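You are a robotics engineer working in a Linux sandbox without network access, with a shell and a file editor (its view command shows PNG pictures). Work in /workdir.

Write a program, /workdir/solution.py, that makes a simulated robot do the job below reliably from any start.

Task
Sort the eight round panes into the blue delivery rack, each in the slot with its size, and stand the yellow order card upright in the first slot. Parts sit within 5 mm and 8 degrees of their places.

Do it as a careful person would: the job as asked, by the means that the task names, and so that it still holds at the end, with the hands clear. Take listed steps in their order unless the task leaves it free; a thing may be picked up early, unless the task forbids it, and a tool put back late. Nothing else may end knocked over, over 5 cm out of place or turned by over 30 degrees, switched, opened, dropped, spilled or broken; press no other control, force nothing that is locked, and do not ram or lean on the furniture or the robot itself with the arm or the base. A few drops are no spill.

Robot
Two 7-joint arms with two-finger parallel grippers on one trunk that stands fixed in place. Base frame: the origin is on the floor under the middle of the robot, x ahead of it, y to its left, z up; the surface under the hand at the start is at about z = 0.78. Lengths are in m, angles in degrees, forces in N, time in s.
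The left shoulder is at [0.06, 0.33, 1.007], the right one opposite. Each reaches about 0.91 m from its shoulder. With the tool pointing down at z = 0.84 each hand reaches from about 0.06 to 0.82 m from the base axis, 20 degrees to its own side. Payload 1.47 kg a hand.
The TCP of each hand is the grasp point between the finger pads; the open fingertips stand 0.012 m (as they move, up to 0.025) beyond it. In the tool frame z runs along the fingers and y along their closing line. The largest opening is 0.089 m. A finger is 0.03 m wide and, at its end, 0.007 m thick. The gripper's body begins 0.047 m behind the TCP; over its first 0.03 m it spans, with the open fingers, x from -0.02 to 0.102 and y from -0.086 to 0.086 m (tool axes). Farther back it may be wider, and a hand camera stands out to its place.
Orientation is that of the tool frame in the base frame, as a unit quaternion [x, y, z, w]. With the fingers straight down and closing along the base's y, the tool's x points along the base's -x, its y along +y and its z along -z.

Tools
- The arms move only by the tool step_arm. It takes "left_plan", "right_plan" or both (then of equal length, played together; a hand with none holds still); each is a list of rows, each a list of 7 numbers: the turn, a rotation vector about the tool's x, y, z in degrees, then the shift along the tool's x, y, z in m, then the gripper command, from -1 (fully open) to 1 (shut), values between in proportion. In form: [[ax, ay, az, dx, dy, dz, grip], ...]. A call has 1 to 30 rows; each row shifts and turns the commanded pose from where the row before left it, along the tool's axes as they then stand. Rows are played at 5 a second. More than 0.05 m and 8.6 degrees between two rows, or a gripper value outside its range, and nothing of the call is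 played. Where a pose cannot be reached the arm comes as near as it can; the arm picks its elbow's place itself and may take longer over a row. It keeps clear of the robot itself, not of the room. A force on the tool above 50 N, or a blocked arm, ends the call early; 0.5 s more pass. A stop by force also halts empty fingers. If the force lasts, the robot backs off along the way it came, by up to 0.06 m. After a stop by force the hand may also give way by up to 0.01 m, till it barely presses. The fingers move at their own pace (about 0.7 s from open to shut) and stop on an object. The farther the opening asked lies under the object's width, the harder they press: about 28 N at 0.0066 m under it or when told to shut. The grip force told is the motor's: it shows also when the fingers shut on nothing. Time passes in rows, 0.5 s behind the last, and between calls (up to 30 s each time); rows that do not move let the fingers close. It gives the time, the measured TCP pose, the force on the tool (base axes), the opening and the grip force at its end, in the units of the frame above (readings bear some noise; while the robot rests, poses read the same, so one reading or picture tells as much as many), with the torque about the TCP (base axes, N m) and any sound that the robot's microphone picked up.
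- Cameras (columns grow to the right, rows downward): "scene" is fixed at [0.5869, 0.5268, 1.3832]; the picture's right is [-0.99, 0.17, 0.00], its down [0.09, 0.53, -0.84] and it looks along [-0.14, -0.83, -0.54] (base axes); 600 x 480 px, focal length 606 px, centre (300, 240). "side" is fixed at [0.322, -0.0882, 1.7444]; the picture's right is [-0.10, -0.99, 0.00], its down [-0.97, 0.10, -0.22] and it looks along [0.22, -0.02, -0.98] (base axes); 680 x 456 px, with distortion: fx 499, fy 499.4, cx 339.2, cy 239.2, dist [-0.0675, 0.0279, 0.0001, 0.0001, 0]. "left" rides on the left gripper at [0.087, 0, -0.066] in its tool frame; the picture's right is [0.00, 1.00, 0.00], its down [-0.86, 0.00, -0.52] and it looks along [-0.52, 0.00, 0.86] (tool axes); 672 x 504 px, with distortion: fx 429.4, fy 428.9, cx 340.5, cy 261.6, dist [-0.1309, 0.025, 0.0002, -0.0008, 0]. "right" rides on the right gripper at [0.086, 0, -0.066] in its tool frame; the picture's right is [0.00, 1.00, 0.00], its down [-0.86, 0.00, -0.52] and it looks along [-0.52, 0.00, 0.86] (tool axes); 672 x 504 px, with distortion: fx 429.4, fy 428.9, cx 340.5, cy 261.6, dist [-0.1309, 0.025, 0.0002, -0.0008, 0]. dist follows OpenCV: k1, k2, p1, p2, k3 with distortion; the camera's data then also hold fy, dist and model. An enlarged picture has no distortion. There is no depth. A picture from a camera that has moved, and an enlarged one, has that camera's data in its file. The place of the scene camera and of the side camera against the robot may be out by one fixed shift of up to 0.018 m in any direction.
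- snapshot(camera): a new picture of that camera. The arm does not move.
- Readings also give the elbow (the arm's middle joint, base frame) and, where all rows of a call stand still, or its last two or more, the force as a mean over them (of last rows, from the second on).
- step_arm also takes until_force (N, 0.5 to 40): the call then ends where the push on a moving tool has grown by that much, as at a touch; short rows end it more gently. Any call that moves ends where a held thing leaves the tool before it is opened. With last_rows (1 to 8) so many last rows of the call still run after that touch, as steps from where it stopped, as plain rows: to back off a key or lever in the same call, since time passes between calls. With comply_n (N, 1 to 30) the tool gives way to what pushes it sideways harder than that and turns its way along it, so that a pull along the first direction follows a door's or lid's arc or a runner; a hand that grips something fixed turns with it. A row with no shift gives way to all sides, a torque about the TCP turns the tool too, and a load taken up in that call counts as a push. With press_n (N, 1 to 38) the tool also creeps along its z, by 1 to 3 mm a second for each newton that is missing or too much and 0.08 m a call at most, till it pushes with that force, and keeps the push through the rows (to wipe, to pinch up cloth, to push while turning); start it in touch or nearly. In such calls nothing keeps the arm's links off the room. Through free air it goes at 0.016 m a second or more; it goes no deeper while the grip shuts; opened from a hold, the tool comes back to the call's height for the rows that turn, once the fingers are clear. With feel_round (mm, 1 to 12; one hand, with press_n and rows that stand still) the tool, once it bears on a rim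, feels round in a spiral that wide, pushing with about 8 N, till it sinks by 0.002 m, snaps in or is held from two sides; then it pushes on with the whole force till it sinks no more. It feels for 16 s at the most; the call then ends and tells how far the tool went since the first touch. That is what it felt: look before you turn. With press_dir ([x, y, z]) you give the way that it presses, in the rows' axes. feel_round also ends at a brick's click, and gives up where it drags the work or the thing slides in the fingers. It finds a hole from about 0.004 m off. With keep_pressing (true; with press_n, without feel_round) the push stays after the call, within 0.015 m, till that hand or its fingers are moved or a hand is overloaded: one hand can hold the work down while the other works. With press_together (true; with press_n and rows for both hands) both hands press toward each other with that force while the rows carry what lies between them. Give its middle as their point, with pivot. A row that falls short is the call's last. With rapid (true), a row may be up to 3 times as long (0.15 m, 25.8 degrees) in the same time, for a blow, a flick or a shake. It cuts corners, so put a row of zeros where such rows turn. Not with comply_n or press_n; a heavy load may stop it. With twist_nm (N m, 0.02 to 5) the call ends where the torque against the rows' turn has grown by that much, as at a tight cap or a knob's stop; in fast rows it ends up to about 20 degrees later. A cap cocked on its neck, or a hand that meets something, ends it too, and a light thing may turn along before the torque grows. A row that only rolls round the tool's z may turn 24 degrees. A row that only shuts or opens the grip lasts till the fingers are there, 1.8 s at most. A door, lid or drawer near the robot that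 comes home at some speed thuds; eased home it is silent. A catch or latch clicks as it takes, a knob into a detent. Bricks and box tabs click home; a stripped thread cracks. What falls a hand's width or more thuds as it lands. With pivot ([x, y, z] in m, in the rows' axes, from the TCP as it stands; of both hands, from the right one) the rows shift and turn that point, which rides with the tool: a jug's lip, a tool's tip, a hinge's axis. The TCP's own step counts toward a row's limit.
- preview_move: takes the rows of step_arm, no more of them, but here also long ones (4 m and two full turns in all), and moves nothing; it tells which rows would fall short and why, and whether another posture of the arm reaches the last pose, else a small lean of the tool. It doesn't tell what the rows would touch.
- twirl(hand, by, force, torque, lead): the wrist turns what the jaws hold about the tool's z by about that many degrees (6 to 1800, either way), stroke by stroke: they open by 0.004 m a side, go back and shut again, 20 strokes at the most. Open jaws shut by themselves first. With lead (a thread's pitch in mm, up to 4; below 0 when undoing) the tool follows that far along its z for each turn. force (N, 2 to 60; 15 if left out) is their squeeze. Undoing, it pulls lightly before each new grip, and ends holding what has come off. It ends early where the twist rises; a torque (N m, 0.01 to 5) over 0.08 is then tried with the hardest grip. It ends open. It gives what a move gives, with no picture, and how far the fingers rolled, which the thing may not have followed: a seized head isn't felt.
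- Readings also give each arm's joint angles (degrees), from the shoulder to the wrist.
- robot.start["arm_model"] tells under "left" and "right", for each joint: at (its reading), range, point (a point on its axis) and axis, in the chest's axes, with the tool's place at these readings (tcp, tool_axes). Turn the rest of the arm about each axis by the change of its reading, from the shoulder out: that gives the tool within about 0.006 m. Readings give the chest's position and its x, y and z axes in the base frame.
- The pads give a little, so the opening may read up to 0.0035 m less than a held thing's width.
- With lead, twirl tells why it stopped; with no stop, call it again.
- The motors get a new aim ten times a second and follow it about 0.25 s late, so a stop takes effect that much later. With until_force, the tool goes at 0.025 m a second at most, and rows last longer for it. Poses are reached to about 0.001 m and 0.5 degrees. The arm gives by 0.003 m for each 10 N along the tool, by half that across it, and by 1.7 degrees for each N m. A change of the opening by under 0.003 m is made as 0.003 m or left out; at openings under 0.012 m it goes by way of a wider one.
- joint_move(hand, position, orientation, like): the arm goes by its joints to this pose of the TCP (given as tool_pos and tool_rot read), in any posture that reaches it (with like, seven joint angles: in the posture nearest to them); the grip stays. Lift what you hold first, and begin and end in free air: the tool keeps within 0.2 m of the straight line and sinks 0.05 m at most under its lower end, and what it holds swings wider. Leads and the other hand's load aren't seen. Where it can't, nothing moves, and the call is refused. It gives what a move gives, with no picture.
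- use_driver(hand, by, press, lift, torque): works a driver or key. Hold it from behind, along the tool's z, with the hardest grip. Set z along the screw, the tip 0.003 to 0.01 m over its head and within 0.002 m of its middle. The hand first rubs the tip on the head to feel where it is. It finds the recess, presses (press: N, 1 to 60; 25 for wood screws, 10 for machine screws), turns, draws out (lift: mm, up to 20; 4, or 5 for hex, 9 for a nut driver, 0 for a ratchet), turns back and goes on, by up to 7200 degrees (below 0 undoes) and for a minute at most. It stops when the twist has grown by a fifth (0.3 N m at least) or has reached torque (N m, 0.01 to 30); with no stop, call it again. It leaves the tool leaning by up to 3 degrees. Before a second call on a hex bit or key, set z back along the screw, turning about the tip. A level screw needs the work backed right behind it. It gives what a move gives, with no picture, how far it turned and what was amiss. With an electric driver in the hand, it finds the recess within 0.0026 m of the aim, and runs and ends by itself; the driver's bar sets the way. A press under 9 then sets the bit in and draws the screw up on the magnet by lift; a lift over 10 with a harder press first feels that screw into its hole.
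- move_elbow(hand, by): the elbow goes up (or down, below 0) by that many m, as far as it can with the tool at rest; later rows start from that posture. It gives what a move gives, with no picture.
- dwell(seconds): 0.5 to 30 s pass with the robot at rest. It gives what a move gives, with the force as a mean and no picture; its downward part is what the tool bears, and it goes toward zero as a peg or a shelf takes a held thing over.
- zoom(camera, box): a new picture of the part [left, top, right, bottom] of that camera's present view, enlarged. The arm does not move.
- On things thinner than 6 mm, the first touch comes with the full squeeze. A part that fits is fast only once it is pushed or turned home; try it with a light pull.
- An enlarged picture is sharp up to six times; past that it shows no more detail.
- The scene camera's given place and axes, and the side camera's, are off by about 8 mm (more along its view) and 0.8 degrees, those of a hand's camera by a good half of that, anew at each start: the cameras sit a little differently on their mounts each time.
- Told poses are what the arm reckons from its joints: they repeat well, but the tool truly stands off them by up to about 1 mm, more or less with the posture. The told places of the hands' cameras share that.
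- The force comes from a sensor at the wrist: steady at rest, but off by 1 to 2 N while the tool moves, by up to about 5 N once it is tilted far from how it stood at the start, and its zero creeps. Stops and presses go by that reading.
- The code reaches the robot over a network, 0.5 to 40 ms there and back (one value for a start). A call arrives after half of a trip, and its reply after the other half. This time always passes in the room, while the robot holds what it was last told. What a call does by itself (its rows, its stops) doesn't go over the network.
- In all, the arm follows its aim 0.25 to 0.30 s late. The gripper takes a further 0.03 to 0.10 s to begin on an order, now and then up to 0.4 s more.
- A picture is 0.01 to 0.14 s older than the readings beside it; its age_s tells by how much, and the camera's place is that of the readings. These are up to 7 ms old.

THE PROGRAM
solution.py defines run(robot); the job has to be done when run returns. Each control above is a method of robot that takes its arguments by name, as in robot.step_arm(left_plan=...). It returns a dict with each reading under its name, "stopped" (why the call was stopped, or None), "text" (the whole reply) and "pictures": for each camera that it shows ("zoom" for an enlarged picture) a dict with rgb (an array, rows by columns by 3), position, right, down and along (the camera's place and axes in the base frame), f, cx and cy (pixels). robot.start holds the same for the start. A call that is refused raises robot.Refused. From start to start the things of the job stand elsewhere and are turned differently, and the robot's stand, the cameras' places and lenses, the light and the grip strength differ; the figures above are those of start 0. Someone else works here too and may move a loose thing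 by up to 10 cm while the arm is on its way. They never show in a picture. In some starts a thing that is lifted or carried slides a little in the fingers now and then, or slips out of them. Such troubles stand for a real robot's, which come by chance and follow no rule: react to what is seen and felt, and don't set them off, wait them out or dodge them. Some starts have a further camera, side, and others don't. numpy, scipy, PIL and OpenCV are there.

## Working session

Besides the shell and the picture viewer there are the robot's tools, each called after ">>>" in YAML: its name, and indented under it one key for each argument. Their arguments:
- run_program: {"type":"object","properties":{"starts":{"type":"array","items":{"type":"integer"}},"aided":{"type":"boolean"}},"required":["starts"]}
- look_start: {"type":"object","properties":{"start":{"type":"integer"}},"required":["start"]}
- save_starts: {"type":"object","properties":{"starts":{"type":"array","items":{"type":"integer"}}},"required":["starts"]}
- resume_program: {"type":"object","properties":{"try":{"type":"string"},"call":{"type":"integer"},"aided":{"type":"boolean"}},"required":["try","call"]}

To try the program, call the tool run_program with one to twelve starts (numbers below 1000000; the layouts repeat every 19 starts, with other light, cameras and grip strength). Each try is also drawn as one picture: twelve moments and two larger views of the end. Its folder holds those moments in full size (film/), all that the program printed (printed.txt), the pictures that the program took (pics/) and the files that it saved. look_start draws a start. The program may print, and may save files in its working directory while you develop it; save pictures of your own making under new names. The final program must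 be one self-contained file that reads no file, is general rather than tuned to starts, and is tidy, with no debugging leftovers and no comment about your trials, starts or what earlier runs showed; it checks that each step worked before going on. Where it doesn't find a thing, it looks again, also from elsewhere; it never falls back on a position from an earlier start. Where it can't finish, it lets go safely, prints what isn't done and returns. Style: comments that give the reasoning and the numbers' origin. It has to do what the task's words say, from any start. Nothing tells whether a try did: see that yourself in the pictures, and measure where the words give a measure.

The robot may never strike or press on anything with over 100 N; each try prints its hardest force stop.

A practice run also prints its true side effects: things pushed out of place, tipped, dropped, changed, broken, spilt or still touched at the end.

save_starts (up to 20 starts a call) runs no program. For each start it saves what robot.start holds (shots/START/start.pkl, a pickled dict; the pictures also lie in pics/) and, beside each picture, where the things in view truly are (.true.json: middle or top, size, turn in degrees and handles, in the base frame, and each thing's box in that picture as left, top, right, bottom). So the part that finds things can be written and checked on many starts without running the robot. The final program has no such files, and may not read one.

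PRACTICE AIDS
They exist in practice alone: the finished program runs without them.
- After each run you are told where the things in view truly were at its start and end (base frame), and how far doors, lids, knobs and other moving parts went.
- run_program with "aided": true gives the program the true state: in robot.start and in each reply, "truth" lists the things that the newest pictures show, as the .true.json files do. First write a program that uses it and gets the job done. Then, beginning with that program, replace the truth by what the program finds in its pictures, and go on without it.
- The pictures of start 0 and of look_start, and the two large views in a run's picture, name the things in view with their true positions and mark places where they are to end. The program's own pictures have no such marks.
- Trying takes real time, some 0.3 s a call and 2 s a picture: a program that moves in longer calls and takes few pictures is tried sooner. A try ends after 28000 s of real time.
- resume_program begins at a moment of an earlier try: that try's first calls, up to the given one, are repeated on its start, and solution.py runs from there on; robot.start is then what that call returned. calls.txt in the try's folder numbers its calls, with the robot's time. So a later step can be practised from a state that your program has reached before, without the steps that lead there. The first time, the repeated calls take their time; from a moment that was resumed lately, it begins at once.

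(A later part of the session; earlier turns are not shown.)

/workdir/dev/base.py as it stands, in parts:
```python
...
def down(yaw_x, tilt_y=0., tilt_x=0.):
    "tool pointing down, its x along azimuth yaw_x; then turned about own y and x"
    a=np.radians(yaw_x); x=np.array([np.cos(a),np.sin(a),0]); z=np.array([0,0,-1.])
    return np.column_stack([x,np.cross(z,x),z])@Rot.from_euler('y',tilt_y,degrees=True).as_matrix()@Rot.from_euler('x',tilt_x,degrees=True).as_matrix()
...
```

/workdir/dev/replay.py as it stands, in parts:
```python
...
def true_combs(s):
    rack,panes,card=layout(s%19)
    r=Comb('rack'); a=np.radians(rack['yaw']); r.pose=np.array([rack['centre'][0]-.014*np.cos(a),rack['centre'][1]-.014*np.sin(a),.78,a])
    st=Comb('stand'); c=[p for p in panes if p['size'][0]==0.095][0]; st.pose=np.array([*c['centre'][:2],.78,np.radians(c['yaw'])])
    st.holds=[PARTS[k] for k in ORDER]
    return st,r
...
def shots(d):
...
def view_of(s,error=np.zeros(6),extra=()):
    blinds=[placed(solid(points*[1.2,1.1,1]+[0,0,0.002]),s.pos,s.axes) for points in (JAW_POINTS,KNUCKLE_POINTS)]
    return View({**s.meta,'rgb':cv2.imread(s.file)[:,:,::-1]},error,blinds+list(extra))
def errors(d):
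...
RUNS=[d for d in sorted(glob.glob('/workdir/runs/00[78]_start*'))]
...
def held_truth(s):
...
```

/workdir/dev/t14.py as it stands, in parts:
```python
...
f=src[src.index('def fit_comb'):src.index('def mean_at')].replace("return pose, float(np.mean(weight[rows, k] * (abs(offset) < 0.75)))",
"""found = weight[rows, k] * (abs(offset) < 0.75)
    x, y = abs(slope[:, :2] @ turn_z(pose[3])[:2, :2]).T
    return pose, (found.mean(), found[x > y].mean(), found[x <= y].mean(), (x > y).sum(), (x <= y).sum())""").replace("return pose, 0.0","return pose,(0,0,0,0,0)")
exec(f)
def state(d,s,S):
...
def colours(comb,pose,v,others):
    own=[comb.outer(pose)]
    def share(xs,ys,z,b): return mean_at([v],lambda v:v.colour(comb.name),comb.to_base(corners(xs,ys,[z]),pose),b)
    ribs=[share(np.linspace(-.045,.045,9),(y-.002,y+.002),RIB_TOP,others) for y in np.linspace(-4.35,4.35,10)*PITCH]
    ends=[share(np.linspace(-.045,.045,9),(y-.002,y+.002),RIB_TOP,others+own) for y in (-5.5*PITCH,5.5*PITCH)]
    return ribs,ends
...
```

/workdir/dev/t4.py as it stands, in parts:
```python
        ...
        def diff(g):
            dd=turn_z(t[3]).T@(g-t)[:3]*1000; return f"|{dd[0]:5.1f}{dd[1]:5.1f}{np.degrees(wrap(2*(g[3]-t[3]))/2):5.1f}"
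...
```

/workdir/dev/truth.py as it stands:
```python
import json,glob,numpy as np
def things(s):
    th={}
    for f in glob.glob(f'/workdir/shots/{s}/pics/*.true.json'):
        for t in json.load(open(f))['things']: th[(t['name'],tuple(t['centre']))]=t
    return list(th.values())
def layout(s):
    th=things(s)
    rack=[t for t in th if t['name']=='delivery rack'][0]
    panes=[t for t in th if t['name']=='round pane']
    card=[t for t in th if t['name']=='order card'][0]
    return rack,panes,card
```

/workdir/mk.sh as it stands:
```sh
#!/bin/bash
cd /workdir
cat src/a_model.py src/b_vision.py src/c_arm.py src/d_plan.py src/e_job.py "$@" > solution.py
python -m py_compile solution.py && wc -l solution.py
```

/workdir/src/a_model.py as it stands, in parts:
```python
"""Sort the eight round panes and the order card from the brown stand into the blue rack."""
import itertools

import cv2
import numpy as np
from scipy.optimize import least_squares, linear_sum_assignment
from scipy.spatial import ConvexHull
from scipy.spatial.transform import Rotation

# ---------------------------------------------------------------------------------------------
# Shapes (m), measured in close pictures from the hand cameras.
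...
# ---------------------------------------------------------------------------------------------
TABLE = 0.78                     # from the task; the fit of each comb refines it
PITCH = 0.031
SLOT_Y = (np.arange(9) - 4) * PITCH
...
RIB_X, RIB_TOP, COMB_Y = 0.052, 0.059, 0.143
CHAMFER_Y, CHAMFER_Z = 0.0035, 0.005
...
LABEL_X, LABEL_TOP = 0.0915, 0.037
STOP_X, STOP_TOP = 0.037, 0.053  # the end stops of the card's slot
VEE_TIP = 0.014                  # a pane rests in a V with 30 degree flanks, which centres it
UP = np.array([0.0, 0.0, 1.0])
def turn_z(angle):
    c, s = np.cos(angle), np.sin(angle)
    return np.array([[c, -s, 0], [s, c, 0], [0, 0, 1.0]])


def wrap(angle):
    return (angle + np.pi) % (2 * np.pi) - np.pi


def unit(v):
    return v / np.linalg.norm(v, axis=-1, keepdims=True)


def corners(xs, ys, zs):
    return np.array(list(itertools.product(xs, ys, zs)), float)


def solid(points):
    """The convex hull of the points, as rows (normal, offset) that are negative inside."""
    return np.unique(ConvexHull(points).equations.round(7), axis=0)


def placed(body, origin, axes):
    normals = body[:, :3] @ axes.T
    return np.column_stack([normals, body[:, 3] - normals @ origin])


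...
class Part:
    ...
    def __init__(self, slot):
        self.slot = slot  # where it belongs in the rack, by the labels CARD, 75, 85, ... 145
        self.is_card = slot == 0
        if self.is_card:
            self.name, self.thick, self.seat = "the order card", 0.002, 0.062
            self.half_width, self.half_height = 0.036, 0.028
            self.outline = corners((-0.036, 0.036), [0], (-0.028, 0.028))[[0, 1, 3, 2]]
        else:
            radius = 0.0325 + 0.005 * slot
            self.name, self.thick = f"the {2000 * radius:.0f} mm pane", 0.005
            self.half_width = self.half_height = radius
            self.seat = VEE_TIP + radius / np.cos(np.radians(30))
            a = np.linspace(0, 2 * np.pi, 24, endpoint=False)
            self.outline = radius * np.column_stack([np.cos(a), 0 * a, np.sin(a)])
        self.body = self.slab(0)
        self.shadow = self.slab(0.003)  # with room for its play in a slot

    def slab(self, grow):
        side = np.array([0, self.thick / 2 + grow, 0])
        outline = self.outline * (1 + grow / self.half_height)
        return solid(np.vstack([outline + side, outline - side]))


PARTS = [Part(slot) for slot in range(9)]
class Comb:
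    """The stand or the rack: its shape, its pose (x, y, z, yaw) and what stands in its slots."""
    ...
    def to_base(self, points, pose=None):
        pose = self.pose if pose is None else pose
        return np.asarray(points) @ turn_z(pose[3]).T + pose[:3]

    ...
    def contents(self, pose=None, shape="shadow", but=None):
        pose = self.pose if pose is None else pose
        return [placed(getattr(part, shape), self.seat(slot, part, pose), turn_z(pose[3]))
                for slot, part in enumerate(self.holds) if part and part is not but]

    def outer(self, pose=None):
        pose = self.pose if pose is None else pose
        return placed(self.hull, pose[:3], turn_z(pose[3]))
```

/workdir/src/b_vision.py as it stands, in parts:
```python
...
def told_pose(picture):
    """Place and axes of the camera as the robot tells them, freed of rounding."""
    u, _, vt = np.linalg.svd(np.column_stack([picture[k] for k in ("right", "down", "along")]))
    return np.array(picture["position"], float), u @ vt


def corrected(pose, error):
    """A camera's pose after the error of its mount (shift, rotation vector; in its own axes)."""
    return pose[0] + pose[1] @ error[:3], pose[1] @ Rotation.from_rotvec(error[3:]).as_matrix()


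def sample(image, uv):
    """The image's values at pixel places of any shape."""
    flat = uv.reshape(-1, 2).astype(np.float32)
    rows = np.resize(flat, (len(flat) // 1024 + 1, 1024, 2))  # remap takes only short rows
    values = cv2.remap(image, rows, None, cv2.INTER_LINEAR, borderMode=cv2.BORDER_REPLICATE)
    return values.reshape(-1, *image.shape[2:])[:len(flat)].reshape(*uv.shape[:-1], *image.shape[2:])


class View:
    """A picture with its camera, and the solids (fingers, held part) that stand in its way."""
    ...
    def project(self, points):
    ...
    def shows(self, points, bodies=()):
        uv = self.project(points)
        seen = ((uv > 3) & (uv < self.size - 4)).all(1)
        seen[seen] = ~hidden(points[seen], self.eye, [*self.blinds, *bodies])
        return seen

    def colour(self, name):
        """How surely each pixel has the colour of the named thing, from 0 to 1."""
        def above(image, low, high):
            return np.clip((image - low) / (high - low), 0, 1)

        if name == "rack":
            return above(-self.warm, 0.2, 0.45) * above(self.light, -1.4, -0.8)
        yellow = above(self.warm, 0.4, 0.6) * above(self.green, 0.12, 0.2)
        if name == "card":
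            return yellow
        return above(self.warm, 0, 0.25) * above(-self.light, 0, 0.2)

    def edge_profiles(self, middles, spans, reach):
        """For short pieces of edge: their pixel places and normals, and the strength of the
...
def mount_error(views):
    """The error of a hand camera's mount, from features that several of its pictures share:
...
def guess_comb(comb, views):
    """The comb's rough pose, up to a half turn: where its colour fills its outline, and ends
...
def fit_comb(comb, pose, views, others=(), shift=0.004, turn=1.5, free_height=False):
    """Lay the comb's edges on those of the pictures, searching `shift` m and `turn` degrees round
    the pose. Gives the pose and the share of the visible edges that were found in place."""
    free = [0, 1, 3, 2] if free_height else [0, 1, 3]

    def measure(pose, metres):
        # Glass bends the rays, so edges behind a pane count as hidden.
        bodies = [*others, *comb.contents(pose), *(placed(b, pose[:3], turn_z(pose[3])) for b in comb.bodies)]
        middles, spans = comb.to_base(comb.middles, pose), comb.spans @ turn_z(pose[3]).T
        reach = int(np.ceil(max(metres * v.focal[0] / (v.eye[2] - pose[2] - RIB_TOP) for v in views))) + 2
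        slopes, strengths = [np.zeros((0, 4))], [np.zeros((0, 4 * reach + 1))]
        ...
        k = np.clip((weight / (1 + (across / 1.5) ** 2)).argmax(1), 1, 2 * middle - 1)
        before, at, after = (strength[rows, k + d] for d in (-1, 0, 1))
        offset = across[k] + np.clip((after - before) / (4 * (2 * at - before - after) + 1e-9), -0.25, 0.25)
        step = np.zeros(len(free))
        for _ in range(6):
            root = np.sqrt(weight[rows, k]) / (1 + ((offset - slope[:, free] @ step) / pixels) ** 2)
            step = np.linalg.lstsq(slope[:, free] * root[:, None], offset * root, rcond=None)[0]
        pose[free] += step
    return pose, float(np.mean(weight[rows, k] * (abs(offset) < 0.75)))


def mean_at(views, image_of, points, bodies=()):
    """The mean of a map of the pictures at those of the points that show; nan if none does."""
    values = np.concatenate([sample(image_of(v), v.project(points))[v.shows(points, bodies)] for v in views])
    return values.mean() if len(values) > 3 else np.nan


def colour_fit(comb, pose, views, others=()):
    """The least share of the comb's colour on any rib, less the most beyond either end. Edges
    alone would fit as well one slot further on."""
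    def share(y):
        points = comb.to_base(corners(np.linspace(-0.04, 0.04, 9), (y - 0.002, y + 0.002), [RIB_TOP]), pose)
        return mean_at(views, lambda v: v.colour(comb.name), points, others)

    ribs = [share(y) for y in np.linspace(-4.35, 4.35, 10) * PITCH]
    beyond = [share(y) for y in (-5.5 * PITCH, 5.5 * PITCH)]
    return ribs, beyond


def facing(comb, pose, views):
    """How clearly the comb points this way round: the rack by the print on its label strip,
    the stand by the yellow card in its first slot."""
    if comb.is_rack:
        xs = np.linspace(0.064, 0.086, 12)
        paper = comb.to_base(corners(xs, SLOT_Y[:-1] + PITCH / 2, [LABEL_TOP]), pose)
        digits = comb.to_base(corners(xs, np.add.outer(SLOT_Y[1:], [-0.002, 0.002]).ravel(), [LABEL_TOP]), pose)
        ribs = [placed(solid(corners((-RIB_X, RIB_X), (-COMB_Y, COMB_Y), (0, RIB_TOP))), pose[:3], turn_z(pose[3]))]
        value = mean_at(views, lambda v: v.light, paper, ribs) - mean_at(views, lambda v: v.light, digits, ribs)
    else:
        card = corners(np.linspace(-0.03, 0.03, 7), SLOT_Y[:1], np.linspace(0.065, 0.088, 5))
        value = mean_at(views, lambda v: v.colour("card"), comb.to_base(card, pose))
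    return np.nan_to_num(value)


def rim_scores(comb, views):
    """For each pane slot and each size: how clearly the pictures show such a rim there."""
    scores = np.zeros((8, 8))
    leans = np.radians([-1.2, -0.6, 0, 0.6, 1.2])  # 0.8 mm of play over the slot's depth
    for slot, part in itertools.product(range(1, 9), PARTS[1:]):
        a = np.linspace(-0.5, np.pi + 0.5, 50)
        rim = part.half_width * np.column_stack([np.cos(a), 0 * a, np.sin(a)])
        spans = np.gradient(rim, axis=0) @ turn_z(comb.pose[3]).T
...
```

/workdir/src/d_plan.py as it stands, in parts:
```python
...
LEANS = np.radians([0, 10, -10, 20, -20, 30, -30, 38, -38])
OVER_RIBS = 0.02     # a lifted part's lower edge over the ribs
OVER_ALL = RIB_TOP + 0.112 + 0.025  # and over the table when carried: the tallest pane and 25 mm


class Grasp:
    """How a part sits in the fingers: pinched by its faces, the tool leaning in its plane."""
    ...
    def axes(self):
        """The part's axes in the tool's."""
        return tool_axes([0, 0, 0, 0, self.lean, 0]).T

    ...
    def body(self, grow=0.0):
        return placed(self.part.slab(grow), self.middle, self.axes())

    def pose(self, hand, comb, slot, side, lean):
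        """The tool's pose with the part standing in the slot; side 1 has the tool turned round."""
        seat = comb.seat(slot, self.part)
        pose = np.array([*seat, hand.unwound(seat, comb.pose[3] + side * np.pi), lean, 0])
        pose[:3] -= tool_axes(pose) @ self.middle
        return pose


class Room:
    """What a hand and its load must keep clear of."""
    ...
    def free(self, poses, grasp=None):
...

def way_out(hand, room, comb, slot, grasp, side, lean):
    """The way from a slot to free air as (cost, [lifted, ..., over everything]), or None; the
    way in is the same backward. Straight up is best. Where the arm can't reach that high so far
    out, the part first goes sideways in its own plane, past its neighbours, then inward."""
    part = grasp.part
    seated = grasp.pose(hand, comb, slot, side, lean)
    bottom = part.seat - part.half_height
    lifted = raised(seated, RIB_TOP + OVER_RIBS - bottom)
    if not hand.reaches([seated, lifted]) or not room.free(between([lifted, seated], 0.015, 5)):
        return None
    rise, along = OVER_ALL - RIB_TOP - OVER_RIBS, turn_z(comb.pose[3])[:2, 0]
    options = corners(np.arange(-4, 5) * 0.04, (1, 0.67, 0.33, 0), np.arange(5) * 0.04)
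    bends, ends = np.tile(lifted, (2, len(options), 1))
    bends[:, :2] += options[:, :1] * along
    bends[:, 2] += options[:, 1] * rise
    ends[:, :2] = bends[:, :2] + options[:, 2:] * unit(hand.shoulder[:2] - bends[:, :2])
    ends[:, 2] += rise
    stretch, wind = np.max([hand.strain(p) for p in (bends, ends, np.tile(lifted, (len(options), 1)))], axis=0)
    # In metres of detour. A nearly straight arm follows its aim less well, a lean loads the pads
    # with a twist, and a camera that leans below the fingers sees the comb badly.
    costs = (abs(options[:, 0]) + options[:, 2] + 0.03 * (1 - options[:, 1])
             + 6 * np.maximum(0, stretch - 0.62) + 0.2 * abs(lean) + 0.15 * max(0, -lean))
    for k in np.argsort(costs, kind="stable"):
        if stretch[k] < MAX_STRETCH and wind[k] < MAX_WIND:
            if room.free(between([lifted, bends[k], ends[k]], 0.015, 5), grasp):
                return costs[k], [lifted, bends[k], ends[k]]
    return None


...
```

View /workdir/v/a.png

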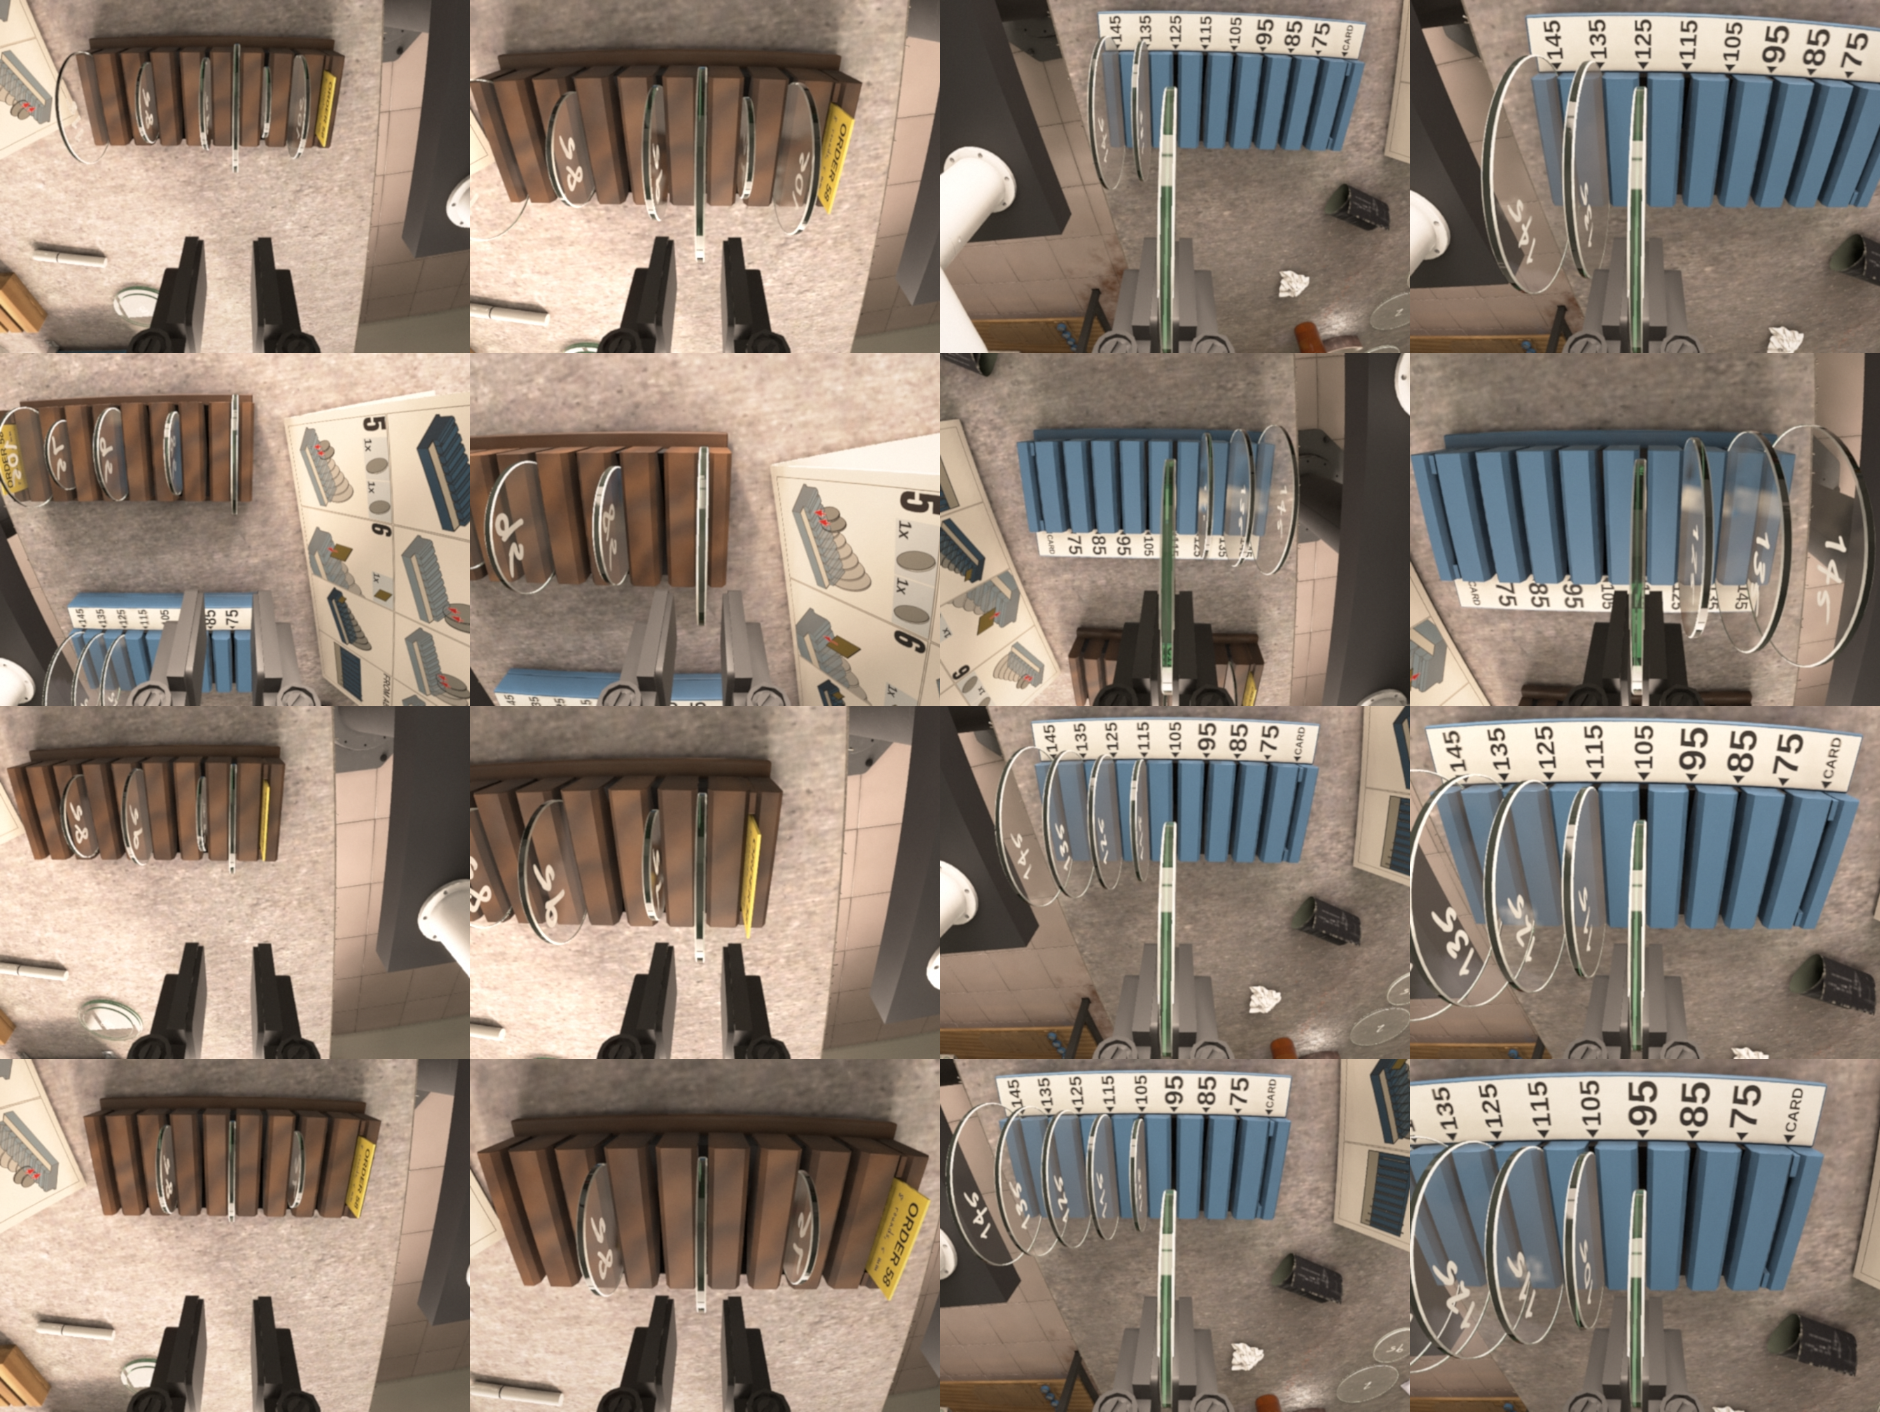

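```bash
cd /workdir/dev; cat > t19.py <<'E'
from t14 import *
rng=np.random.default_rng(int(sys.argv[1])); out=[]
for d in RUNS[int(sys.argv[1])::2]:
    e=errors(d); S=shots(d)
    for a,b in zip(S[12:],S[13:]):
        if b.n-a.n!=2 or a.hand!=b.hand or a.pos[2]-b.pos[2]<.05: continue
        cs=state(d,a,S); h=held_truth(a); V=[]
        for s in(a,b):
            extra=[]
            if h:
                g=min((Grasp(h[0],l) for l in LEANS),key=lambda g:abs(g.lean-np.arcsin(s.axes[2,0]))); extra=[placed(g.body(.003),s.pos,s.axes)]
            V.append(view_of(s,e[s.hand],extra))
        c,o=cs[::-1] if h else cs; others=[o.outer(),*o.contents()]
        for kind in (0,1,1,2):
            p=c.pose.copy()
            if kind==0: p[[0,1,3]]+=rng.normal(size=3)*[.001,.001,.004]
            else:
                an=rng.uniform(0,2*np.pi); r=rng.uniform(.015,.1); dx,dy=r*np.cos(an),r*np.sin(an)
                if kind==2: dy=np.round(dy/PITCH)*PITCH
                p[:3]+=turn_z(p[3])@[dx,dy,0]
            row=[]
            for v in V:
                q,Q=fit_comb(c,p,[v],others); st=turn_z(q[3]).T@(q-p)[:3]*1000
                row+=[*Q[:3],abs(st[0]),abs(st[1]),abs(np.degrees(q[3]-p[3])),np.nanmax(colours(c,q,v,others)[1]+[0])]; p=q
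            out.append((d[-11:],a.n,c.name,kind,np.array(row),turn_z(q[3]).T@(q-c.pose)[:3]*1000))
pickle.dump(out,open(f'/tmp/loc{sys.argv[1]}.pkl','wb'))
E
export OMP_NUM_THREADS=1 OPENBLAS_NUM_THREADS=1; time (python t19.py 0 2>/dev/null & python t19.py 1 2>/dev/null; wait)
cat > t15.py <<'E'
import pickle,numpy as np,warnings; warnings.simplefilter('ignore')
np.set_printoptions(precision=2,suppress=True,linewidth=220)
D=pickle.load(open('/tmp/loc0.pkl','rb'))+pickle.load(open('/tmp/loc1.pkl','rb'))
for name in('stand','rack'):
  for kind in(0,1,2):
    R=[r for r in D if r[2]==name and r[3]==kind and (kind==0 or np.linalg.norm(r[5])>6)]
    F=np.array([r[4] for r in R]); print(name,kind,len(R))
    for p in((0,1,50,99,100) if kind==0 else (50,90,99)): print('   ',p,np.nanpercentile(F,p,axis=0))
    m=np.minimum(F[:,1],F[:,2]); m2=np.minimum(F[:,8],F[:,9])
    for t1,t2 in((.25,.15),(.3,.18),(.35,.2),(.4,.25)):
        ok=(m>t1)&(m2>t2); ok2=ok&(F[:,5]<1.2)&(F[:,12]<1.2); ok3=ok2&(F[:,6]<.4)
        print('      pass',t1,t2,ok.mean().round(3),ok2.mean().round(3),ok3.mean().round(3))
    if kind==0: print('   final err',np.percentile(abs(np.array([r[5] for r in R])),[50,95,100],axis=0).T)
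E
python t15.py
```

```text
stand 0 145
    0 [0.46 0.34 0.42 0.01 0.01 0.01 0.   0.36 0.35 0.22 0.   0.   0.   0.  ]
    1 [0.49 0.4  0.43 0.01 0.02 0.01 0.   0.37 0.42 0.27 0.   0.   0.   0.  ]
    50 [0.67 0.65 0.69 0.79 0.88 0.3  0.   0.59 0.61 0.57 0.22 0.2  0.05 0.  ]
    99 [0.84 0.82 0.87 3.22 3.23 0.91 0.21 0.74 0.78 0.83 1.29 0.94 0.23 0.12]
    100 [0.86 0.85 0.88 3.61 3.28 1.05 0.34 0.8  0.81 0.84 1.62 1.   0.59 0.22]
      pass 0.25 0.15 1.0 1.0 1.0
      pass 0.3 0.18 1.0 1.0 1.0
      pass 0.35 0.2 0.993 0.993 0.993
      pass 0.4 0.25 0.972 0.972 0.972
   final err [[0.44 1.32 2.03]
 [0.38 1.13 1.56]
 [0.   0.   0.  ]]
stand 1 290
    50 [0.22 0.13 0.25 2.35 2.49 0.47 0.13 0.21 0.12 0.24 2.3  0.75 0.36 0.01]
    90 [0.33 0.28 0.42 4.44 4.71 1.34 0.78 0.32 0.28 0.4  3.96 4.37 1.29 0.57]
    99 [0.51 0.59 0.59 5.59 5.78 1.74 0.97 0.53 0.53 0.61 5.22 5.43 1.87 0.92]
      pass 0.25 0.15 0.083 0.076 0.038
      pass 0.3 0.18 0.031 0.031 0.007
      pass 0.35 0.2 0.017 0.017 0.0
      pass 0.4 0.25 0.017 0.017 0.0
stand 2 145
    50 [0.28 0.14 0.36 2.47 0.57 0.4  0.17 0.25 0.12 0.31 2.59 0.28 0.24 0.  ]
    90 [0.43 0.26 0.57 4.45 1.57 1.15 0.76 0.39 0.4  0.48 4.3  1.13 1.12 0.54]
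    99 [0.6  0.61 0.65 5.49 3.61 1.79 0.96 0.61 0.65 0.67 4.93 4.53 1.64 0.93]
      pass 0.25 0.15 0.11 0.11 0.062
      pass 0.3 0.18 0.069 0.069 0.034
      pass 0.35 0.2 0.048 0.048 0.028
      pass 0.4 0.25 0.048 0.048 0.028
rack 0 142
    0 [0.54 0.4  0.51 0.01 0.01 0.   0.   0.48 0.25 0.37 0.01 0.   0.   0.  ]
    1 [0.56 0.42 0.56 0.03 0.02 0.01 0.   0.49 0.37 0.43 0.01 0.01 0.   0.  ]
    50 [0.68 0.62 0.72 0.93 0.72 0.25 0.   0.67 0.61 0.69 0.35 0.23 0.04 0.  ]
    99 [0.83 0.83 0.86 3.76 2.72 0.94 0.   0.83 0.83 0.89 2.63 1.12 0.31 0.  ]
    100 [0.86 0.87 0.9  4.   3.47 1.3  0.   0.85 0.86 0.9  3.39 1.5  0.42 0.  ]
      pass 0.25 0.15 1.0 0.993 0.993
      pass 0.3 0.18 1.0 0.993 0.993
      pass 0.35 0.2 1.0 0.993 0.993
      pass 0.4 0.25 0.993 0.986 0.986
   final err [[0.52 1.82 2.86]
 [0.33 0.76 1.24]
 [0.   0.   0.  ]]
rack 1 284
    50 [0.24 0.19 0.24 2.56 2.82 0.32 0.1  0.24 0.19 0.24 1.92 1.71 0.2  0.  ]
    90 [0.4  0.49 0.46 4.56 4.74 1.2  0.86 0.43 0.51 0.48 3.96 4.86 1.15 0.78]
    99 [0.56 0.66 0.59 5.52 5.81 1.77 1.   0.65 0.67 0.68 4.96 5.67 1.85 1.  ]
      pass 0.25 0.15 0.176 0.165 0.074
      pass 0.3 0.18 0.07 0.07 0.032
      pass 0.35 0.2 0.053 0.053 0.021
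      pass 0.4 0.25 0.035 0.035 0.014
rack 2 141
    50 [0.32 0.19 0.35 2.59 0.45 0.31 0.17 0.33 0.19 0.37 2.02 0.29 0.18 0.  ]
    90 [0.51 0.4  0.57 4.47 1.59 1.23 0.78 0.51 0.46 0.61 4.23 1.48 1.12 0.78]
    99 [0.62 0.63 0.75 5.72 3.7  1.75 1.   0.62 0.72 0.76 5.3  3.67 1.8  1.  ]
      pass 0.25 0.15 0.27 0.27 0.099
      pass 0.3 0.18 0.177 0.177 0.064
      pass 0.35 0.2 0.106 0.106 0.043
      pass 0.4 0.25 0.064 0.064 0.035
real	0m52.984s
user	1m42.725s
sys	0m0.709s
```

```bash
cd /workdir/dev; cat > t20.py <<'E'
from replay import *
def end_row(v,pos,axes,part,thr):
    col=int(v.project(pos+axes@[0,0,-0.005])[0]); top=int(v.project(pos+axes@[0.03,0,0.0])[1])
    im=(v.green-abs(v.warm)/2) if not part.is_card else v.colour('card')
    prof=np.clip(im[top:,col-14:col+15].max(1)/(thr if not part.is_card else 1.),0,1)-.5
    if part.is_card: return top+np.argmax(prof<0)
    return top+np.cumsum(prof).argmax()
if __name__=='__main__':
  res=[]
  for d in RUNS:
    e=errors(d)
    for s in shots(d):
        h=held_truth(s)
        if not h: continue
        part,m,t=h
        g=min((Grasp(part,l) for l in LEANS),key=lambda g:abs(g.lean-np.arcsin(s.axes[2,0])))
        true=(s.axes@(g.middle-m))[2]
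        if true>.033: continue
        v=view_of(s,e[s.hand]); a=np.linspace(0,2*np.pi,400)
        o=part.half_width*np.column_stack([np.cos(a),0*a,np.sin(a)]) if not part.is_card else np.array([[.015*0+1e-9,0,.028]])
        row=lambda m:min(503,v.project(s.pos+(m*[1,0,1]+o@g.axes().T)@s.axes.T)[:,1].max())
        res.append((d[-11:],s.n,part.slot,round(np.degrees(g.lean)),true*1000,row(g.middle),row(m),*[end_row(v,s.pos,s.axes,part,thr) for thr in(.06,.1,.16)]))
  F=np.array([r[2:] for r in res]); P=F[F[:,0]>0]
  for k in range(3): print(np.percentile(P[:,5+k]-P[:,4],[0,1,5,10,25,50,75,95,99,100]))
  for r in res:
    if r[2]==0 or r[4]>9: print(r[:4],np.round(r[4:]))
  print('pairs')
  for a,b in zip(res,res[1:]):
    if a[0]==b[0] and b[1]-a[1]==2 and a[2]>0:
        dd=np.array(b[7:])-a[7:]-(b[6]-a[6])
        if abs(dd[1])>12: print(a[:4],dd.round())
E
python t20.py; grep -h "in .*False" ../runs/00[678]*/printed.txt
```

```text
[-69.04 -65.45 -52.19 -31.53  -3.44   0.     2.13   7.81  21.2   84.32]
[-69.04 -66.68 -52.34 -31.84  -5.37  -0.72   0.67   3.26   4.63   5.79]
[-132.91  -69.04  -55.43  -36.14  -12.26   -2.28    0.      2.51    3.79    4.79]
('/007_start1', 223, 0, 0) [  0. 412. 411. 374. 374. 374.]
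('/007_start1', 225, 0, 0) [  0. 412. 411. 374. 374. 374.]
('/007_start2', 210, 0, 0) [  1. 414. 414. 373. 373. 373.]
('/007_start2', 212, 0, 0) [  1. 414. 415. 373. 373. 373.]
('/007_start3', 110, 5, 10) [ 16. 469. 429. 432. 431. 430.]
('/007_start3', 112, 5, 10) [ 21. 469. 422. 421. 421. 420.]
('/007_start3', 138, 5, 10) [ 21. 469. 422. 421. 421. 420.]
('/007_start8', 212, 0, 0) [  1. 428. 426. 391. 391. 391.]
('/007_start8', 214, 0, 0) [  1. 428. 425. 391. 391. 391.]
('008_start10', 193, 0, 0) [ -0. 438. 441. 397. 397. 397.]
('008_start10', 195, 0, 0) [  1. 438. 439. 398. 398. 398.]
('008_start12', 191, 0, 0) [  0. 413. 410. 374. 374. 374.]
('008_start12', 193, 0, 0) [  0. 413. 410. 374. 374. 374.]
('008_start13', 154, 2, 0) [ 25. 484. 419. 503. 415. 414.]
('008_start13', 156, 2, 0) [ 25. 484. 416. 417. 415. 413.]
('008_start13', 190, 0, 10) [ 10. 414. 389. 351. 351. 351.]
('008_start13', 192, 0, 10) [ 10. 414. 390. 351. 351. 351.]
('008_start15', 45, 8, 0) [ 13. 488. 451. 451. 450. 450.]
('008_start15', 47, 8, 0) [ 13. 488. 449. 451. 451. 450.]
('008_start15', 84, 6, 0) [ 10. 471. 439. 442. 441. 441.]
('008_start15', 178, 1, 0) [  9. 452. 425. 421. 420. 409.]
('008_start15', 196, 0, 0) [  1. 407. 405. 368. 368. 368.]
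('008_start15', 198, 0, 0) [  1. 407. 403. 368. 368. 368.]
('008_start16', 194, 0, 0) [  1. 429. 425. 379. 379. 379.]
('008_start16', 196, 0, 0) [  2. 429. 423. 381. 381. 381.]
('008_start17', 193, 0, 0) [  1. 397. 401. 357. 357. 357.]
('008_start17', 195, 0, 0) [  1. 397. 398. 357. 357. 357.]
('/008_start4', 99, 5, 10) [  9. 503. 482. 447. 446. 446.]
('/008_start4', 187, 0, 0) [  7. 450. 431. 390. 390. 390.]
('/008_start4', 189, 0, 0) [  7. 450. 427. 391. 391. 391.]
('/008_start5', 60, 7, 0) [ 15. 503. 472. 476. 476. 475.]
('/008_start5', 62, 7, 0) [ 15. 503. 472. 476. 475. 473.]
('/008_start5', 186, 0, 0) [  0. 456. 454. 417. 417. 417.]
('/008_start5', 188, 0, 0) [  1. 456. 454. 418. 418. 418.]
('/008_start6', 195, 0, 0) [  0. 404. 402. 365. 365. 365.]
('/008_start6', 197, 0, 0) [  1. 404. 402. 365. 365. 365.]
('/008_start7', 192, 0, 0) [  1. 449. 452. 412. 412. 412.]
('/008_start7', 194, 0, 0) [  0. 449. 453. 412. 412. 412.]
('/008_start9', 195, 0, 0) [  1. 456. 450. 415. 415. 415.]
('/008_start9', 197, 0, 0) [  1. 456. 451. 415. 415. 415.]
pairs
('/008_start6', 101, 5, 20) [34. 28. 12.]
```

```bash
cd /workdir; cp -r src /tmp/src_old; python - <<'E'
import re
def sub(f,a,b,n=1):
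    s=open(f).read(); assert s.count(a)>=1,(f,a); open(f,'w').write(s.replace(a,b,n))
A,B,C,D='src/a_model.py','src/b_vision.py','src/c_arm.py','src/d_plan.py'
sub(A,'''"""Sort the eight round panes and the order card from the brown stand into the blue rack."""
import itertools
''','''"""Sort the eight round panes and the order card from the brown stand into the blue rack.

Both hand cameras survey the table: they calibrate their own mounts, find stand and rack by
fitting a model to the pictures, and tell the panes apart by their rims. Then, largest first,
each part is pinched by its faces, drawn straight out of its slot and lowered by touch into the
rack. Anything unexpected leads to a new survey and a new plan, and a last survey checks the result.
"""
import itertools
from collections import namedtuple
''')
sub(A,"STOP_X, STOP_TOP = 0.037, 0.053  # the end stops of the card's slot\n","")
sub(A,"TABLE = 0.78                     # from the task; the fit of each comb refines it","TABLE = 0.78                     # from the task")
sub(A,"        self.body = self.slab(0)\n","        self.bottom = self.seat - self.half_height\n        self.body = self.slab(0)\n")
# vision
sub(B,'''        if name == "rack":
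            return above(-self.warm, 0.2, 0.45) * above(self.light, -1.4, -0.8)
        yellow = above(self.warm, 0.4, 0.6) * above(self.green, 0.12, 0.2)
        if name == "card":
            return yellow
        return above(self.warm, 0, 0.25) * above(-self.light, 0, 0.2)
''','''        if name == "rack":
            return above(-self.warm, 0.2, 0.45) * above(self.light, -1.4, -0.8)
        if name == "card":
            return above(self.warm, 0.4, 0.6) * above(self.green, 0.12, 0.2)
        if name == "rim":  # glass is green where one looks into its edge
            return above(self.green - abs(self.warm) / 2, 0, 0.1)
        return above(self.warm, 0, 0.25) * above(-self.light, 0, 0.2)
''')
sub(B,'''    the pose. Gives the pose and the share of the visible edges that were found in place."""''',
'''    the pose. Gives the pose and its quality: the share of the visible edges that were found in
    place, of those along the slots or of those across them, whichever is less."""''')
sub(B,'''    return pose, float(np.mean(weight[rows, k] * (abs(offset) < 0.75)))
''','''    found = weight[rows, k] * (abs(offset) < 0.75)
    x, y = abs(slope[:, :2] @ turn_z(pose[3])[:2, :2]).T
    return pose, min(found[kind].sum() / max(kind.sum(), 10) for kind in (x > y, x <= y))
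''')
s=open(B).read()
i=s.index('def mean_at'); j=s.index('def facing')
s=s[:i]+'''def mean_at(views, image_of, points, bodies=()):
    """The mean of a map of the pictures at those of the points that show; nan if none does."""
    values = np.concatenate([sample(image_of(v), v.project(points))[v.shows(points, bodies)] for v in views])
    return values.mean() if len(values) > 3 else np.nan


def overhang(comb, pose, views, others=()):
    """How much of the comb's colour shows where an eleventh rib would be. Most of the edges
    would fit as well one slot further on."""
    ends = [comb.to_base(corners(np.linspace(-0.045, 0.045, 9), (y - 0.002, y + 0.002), [RIB_TOP]), pose)
            for y in (-5.5 * PITCH, 5.5 * PITCH)]
    return max(np.nan_to_num(mean_at(views, lambda v: v.colour(comb.name), end, others)) for end in ends)


def card_score(comb, pose, slot, views):
    """How yellow it is where the card would stand out of that slot."""
    face = corners(np.linspace(-0.03, 0.03, 7), [SLOT_Y[slot]], np.linspace(0.065, 0.088, 5))
    return np.nan_to_num(mean_at(views, lambda v: v.colour("card"), comb.to_base(face, pose)))


def facing(comb, pose, views):
    """How clearly the comb points this way round: the stand by the card in its first slot, the
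    rack by the print on its label strip."""
    if not comb.is_rack:
        return card_score(comb, pose, 0, views)
    xs = np.linspace(0.064, 0.086, 12)
    paper = comb.to_base(corners(xs, SLOT_Y[:-1] + PITCH / 2, [LABEL_TOP]), pose)
    digits = comb.to_base(corners(xs, np.add.outer(SLOT_Y[1:], [-0.002, 0.002]).ravel(), [LABEL_TOP]), pose)
    ribs = [placed(solid(corners((-RIB_X, RIB_X), (-COMB_Y, COMB_Y), (0, RIB_TOP))), pose[:3], turn_z(pose[3]))]
    return np.nan_to_num(mean_at(views, lambda v: v.light, paper, ribs) - mean_at(views, lambda v: v.light, digits, ribs))


def find_comb(comb, views):
    """The comb's pose, wherever it stands, or None if the pictures don't show it clearly."""
    def way_round(pose):
        # Once the card has left the stand, only its last pose tells its ends apart.
        return facing(comb, pose, views) + (0 if comb.pose is None else 0.1 * np.cos(pose[3] - comb.pose[3]))

    guess = guess_comb(comb, views)
    pose = max((fit_comb(comb, guess + [0, 0, 0, flip], views, shift=0.022, turn=3.5)[0] for flip in (0, np.pi)),
               key=way_round)
    starts = [np.append(comb.to_base([0, k * PITCH, 0], pose), pose[3]) for k in (-1, 0, 1)]
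    fits = [fit_comb(comb, start, views) for start in starts + ([] if comb.pose is None else [comb.pose])]
    merit, pose = max(((quality - 0.3 * overhang(comb, pose, views), pose) for pose, quality in fits),
                      key=lambda fit: fit[0])
    # A model laid anywhere finds up to a fifth of its edges by chance.
    return pose if merit > 0.22 and way_round(pose) > 0.07 else None


def rim_score(comb, slot, pane, views):
    """How clearly the pictures show the rim of that pane standing in that slot."""
    a = np.linspace(-0.5, np.pi + 0.5, 50)
    rim = pane.half_width * np.column_stack([np.cos(a), 0 * a, np.sin(a)])
    spans = np.gradient(rim, axis=0) @ turn_z(comb.pose[3]).T
    high = rim[:, 2] + pane.seat > RIB_TOP + 0.003
    best = 0.0
    for lean in np.radians([-1.2, -0.6, 0, 0.6, 1.2]):  # 0.8 mm of play over the slot's depth
        found = []
        for view, face in itertools.product(views, (-pane.thick / 2, pane.thick / 2)):
            local = rim + [0, SLOT_Y[slot] + face, pane.seat]
            local[:, 1] += lean * (local[:, 2] - 0.04)
            points = comb.to_base(local)
            seen = high & view.shows(points)
            if seen.any():
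                strength = view.edge_profiles(points[seen], spans[seen], 1)[2].max(1)
                found.append(strength ** 2 / (strength ** 2 + 0.08 ** 2))  # rims are white lines
        if found:
            best = max(best, np.concatenate(found).mean())
    return best


def part_score(comb, slot, part, views):
    if part.is_card:
        return card_score(comb, comb.pose, slot, views)
    return rim_score(comb, slot, part, views) if slot else 0.0  # no pane fits the card's slot
'''
open(B,'w').write(s)
E
cat > src/c_arm.py <<'E'

# ---------------------------------------------------------------------------------------------
# Moving
#
# A tool pose is six numbers: x, y, z of the TCP, then yaw (where the tool's x points), lean
# (about the closing line, so within a held pane's plane) and tip. With lean and tip at zero the
# fingers point straight down. Yaw is not wrapped, so that it tells how far the wrist is wound.
# ---------------------------------------------------------------------------------------------
FINGERS_DOWN = np.diag([1.0, -1.0, -1.0])
FULL_GAP = 0.089
WORK_GAP = 0.019       # 7 mm to each side of a pane, and the fingers still clear its neighbours
EMPTY_GAP = 0.0006     # the card, the thinnest part, reads about 1.5 mm
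FINGERTIP = 0.025      # beyond the TCP, with the fingers nearly shut
WRIST_BACK, WRIST_SIDE = 0.247, 0.076  # from the TCP to the wrist's middle, by the arm's model
MAX_STRETCH = 0.640    # shoulder to wrist; the straight arm has 0.649
MAX_WIND = np.radians(160)             # the last joint ends at 175 degrees
SWING_Z = TABLE + 0.31  # a joint move may sink 0.05 m; the fingertips still clear the panes by 0.06
TOUCH = 4              # N, twice the force sensor's error in motion
# What the hand fills, in the tool's axes: the jaws at the working gap, and the body with the
# camera on one side and a box on the other.
JAW_POINTS = np.vstack([corners((-0.016, 0.016), (-y, y), [z]) for y, z in
                        ((0.0165, FINGERTIP), (0.0215, 0.008), (0.0255, -0.02))])
KNUCKLE_POINTS = np.vstack([corners((-0.016, 0.016), (-y, y), [z]) for y, z in
                            ((0.024, -0.018), (0.038, -0.033), (0.06, -0.047))])
BODY_POINTS = corners((-0.07, 0.115), (-0.086, 0.086), (-0.047, -0.25))


class Trouble(Exception):
    """A step did not go as it should."""


def tool_axes(pose):
    return Rotation.from_euler("ZYX", np.asarray(pose)[..., 3:] * [1, -1, 1]).as_matrix() @ FINGERS_DOWN


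def between(waypoints, step, turn):
    """Poses along the straight legs through the waypoints, at most `step` m and `turn` degrees
    apart; the first waypoint is left out."""
    poses = []
    for a, b in zip(waypoints[:-1], waypoints[1:]):
        n = int(max(np.linalg.norm((b - a)[:3]) / step, np.degrees(np.linalg.norm((b - a)[3:])) / turn)) + 1
        poses += [a + (b - a) * (k + 1) / n for k in range(n)]
    return np.array(poses)


def at_height(pose, z):
    return np.array([*pose[:2], z, *pose[3:]])


class Hand:
    def __init__(self, robot, name):
        self.robot, self.name, self.side = robot, name, 1 if name == "left" else -1
        self.shoulder = np.add(robot.start["chest position"], robot.start["arm_model"][name]["point"][0])
        self.grip = -1.0
        self.held = None          # the Grasp of the part in the fingers
        self.trail = []           # the waypoints by which it came in among the parts
        self.error = np.zeros(6)  # of the camera's mount
        self.mounts = []
        self.take_in(robot.start)

    def take_in(self, reply):
        self.reply = reply
        self.gap = reply[f"{self.name}_finger_gap"]
        self.told = (np.array(reply[f"{self.name}_tool_pos"]),
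                     Rotation.from_quat(reply[f"{self.name}_tool_rot"]).as_matrix())
        self.set_pose(*self.told)
        if self.held and (self.gap < EMPTY_GAP or "left the tool" in (reply["stopped"] or "")):
            part = self.held.part
            self.release()
            raise Trouble(f"{part.name} slipped out of the fingers")

    def set_pose(self, position, axes):
        yaw, lean, tip = Rotation.from_matrix(axes @ FINGERS_DOWN).as_euler("ZYX") * [1, -1, 1]
        wound = self.heading(position) + self.side * np.radians(self.reply[f"{self.name}_joint angles"][6])
        self.pose = np.array([*position, wound + wrap(yaw - wound), lean, tip])

    def heading(self, position):
        return np.arctan2(position[1] - self.shoulder[1], position[0] - self.shoulder[0])

    def unwound(self, position, yaw):
        """The same yaw, counted so that the wrist is wound least."""
        return self.heading(position) + wrap(yaw - self.heading(position))

    def strain(self, poses):
        """How far the arm is stretched and the wrist wound at each pose, with the elbow up."""
        poses = np.atleast_2d(poses)
        axes = tool_axes(poses)
        flange = poses[:, :3] - WRIST_BACK * axes[:, :, 2]
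        outward = flange - self.shoulder - 0.2 * UP  # from about where the elbow is
        x, y = (outward * axes[:, :, 0]).sum(1), (outward * axes[:, :, 1]).sum(1)
        wrist = flange - WRIST_SIDE * unit(x[:, None] * axes[:, :, 0] + y[:, None] * axes[:, :, 1])
        rough = poses[:, 3] - self.heading(poses.T)
        return np.linalg.norm(wrist - self.shoulder, axis=1), abs(rough + wrap(np.arctan2(y, x) - rough))

    def reaches(self, poses):
        stretch, wind = self.strain(poses)
        return bool((stretch < MAX_STRETCH).all() and (wind < MAX_WIND).all())

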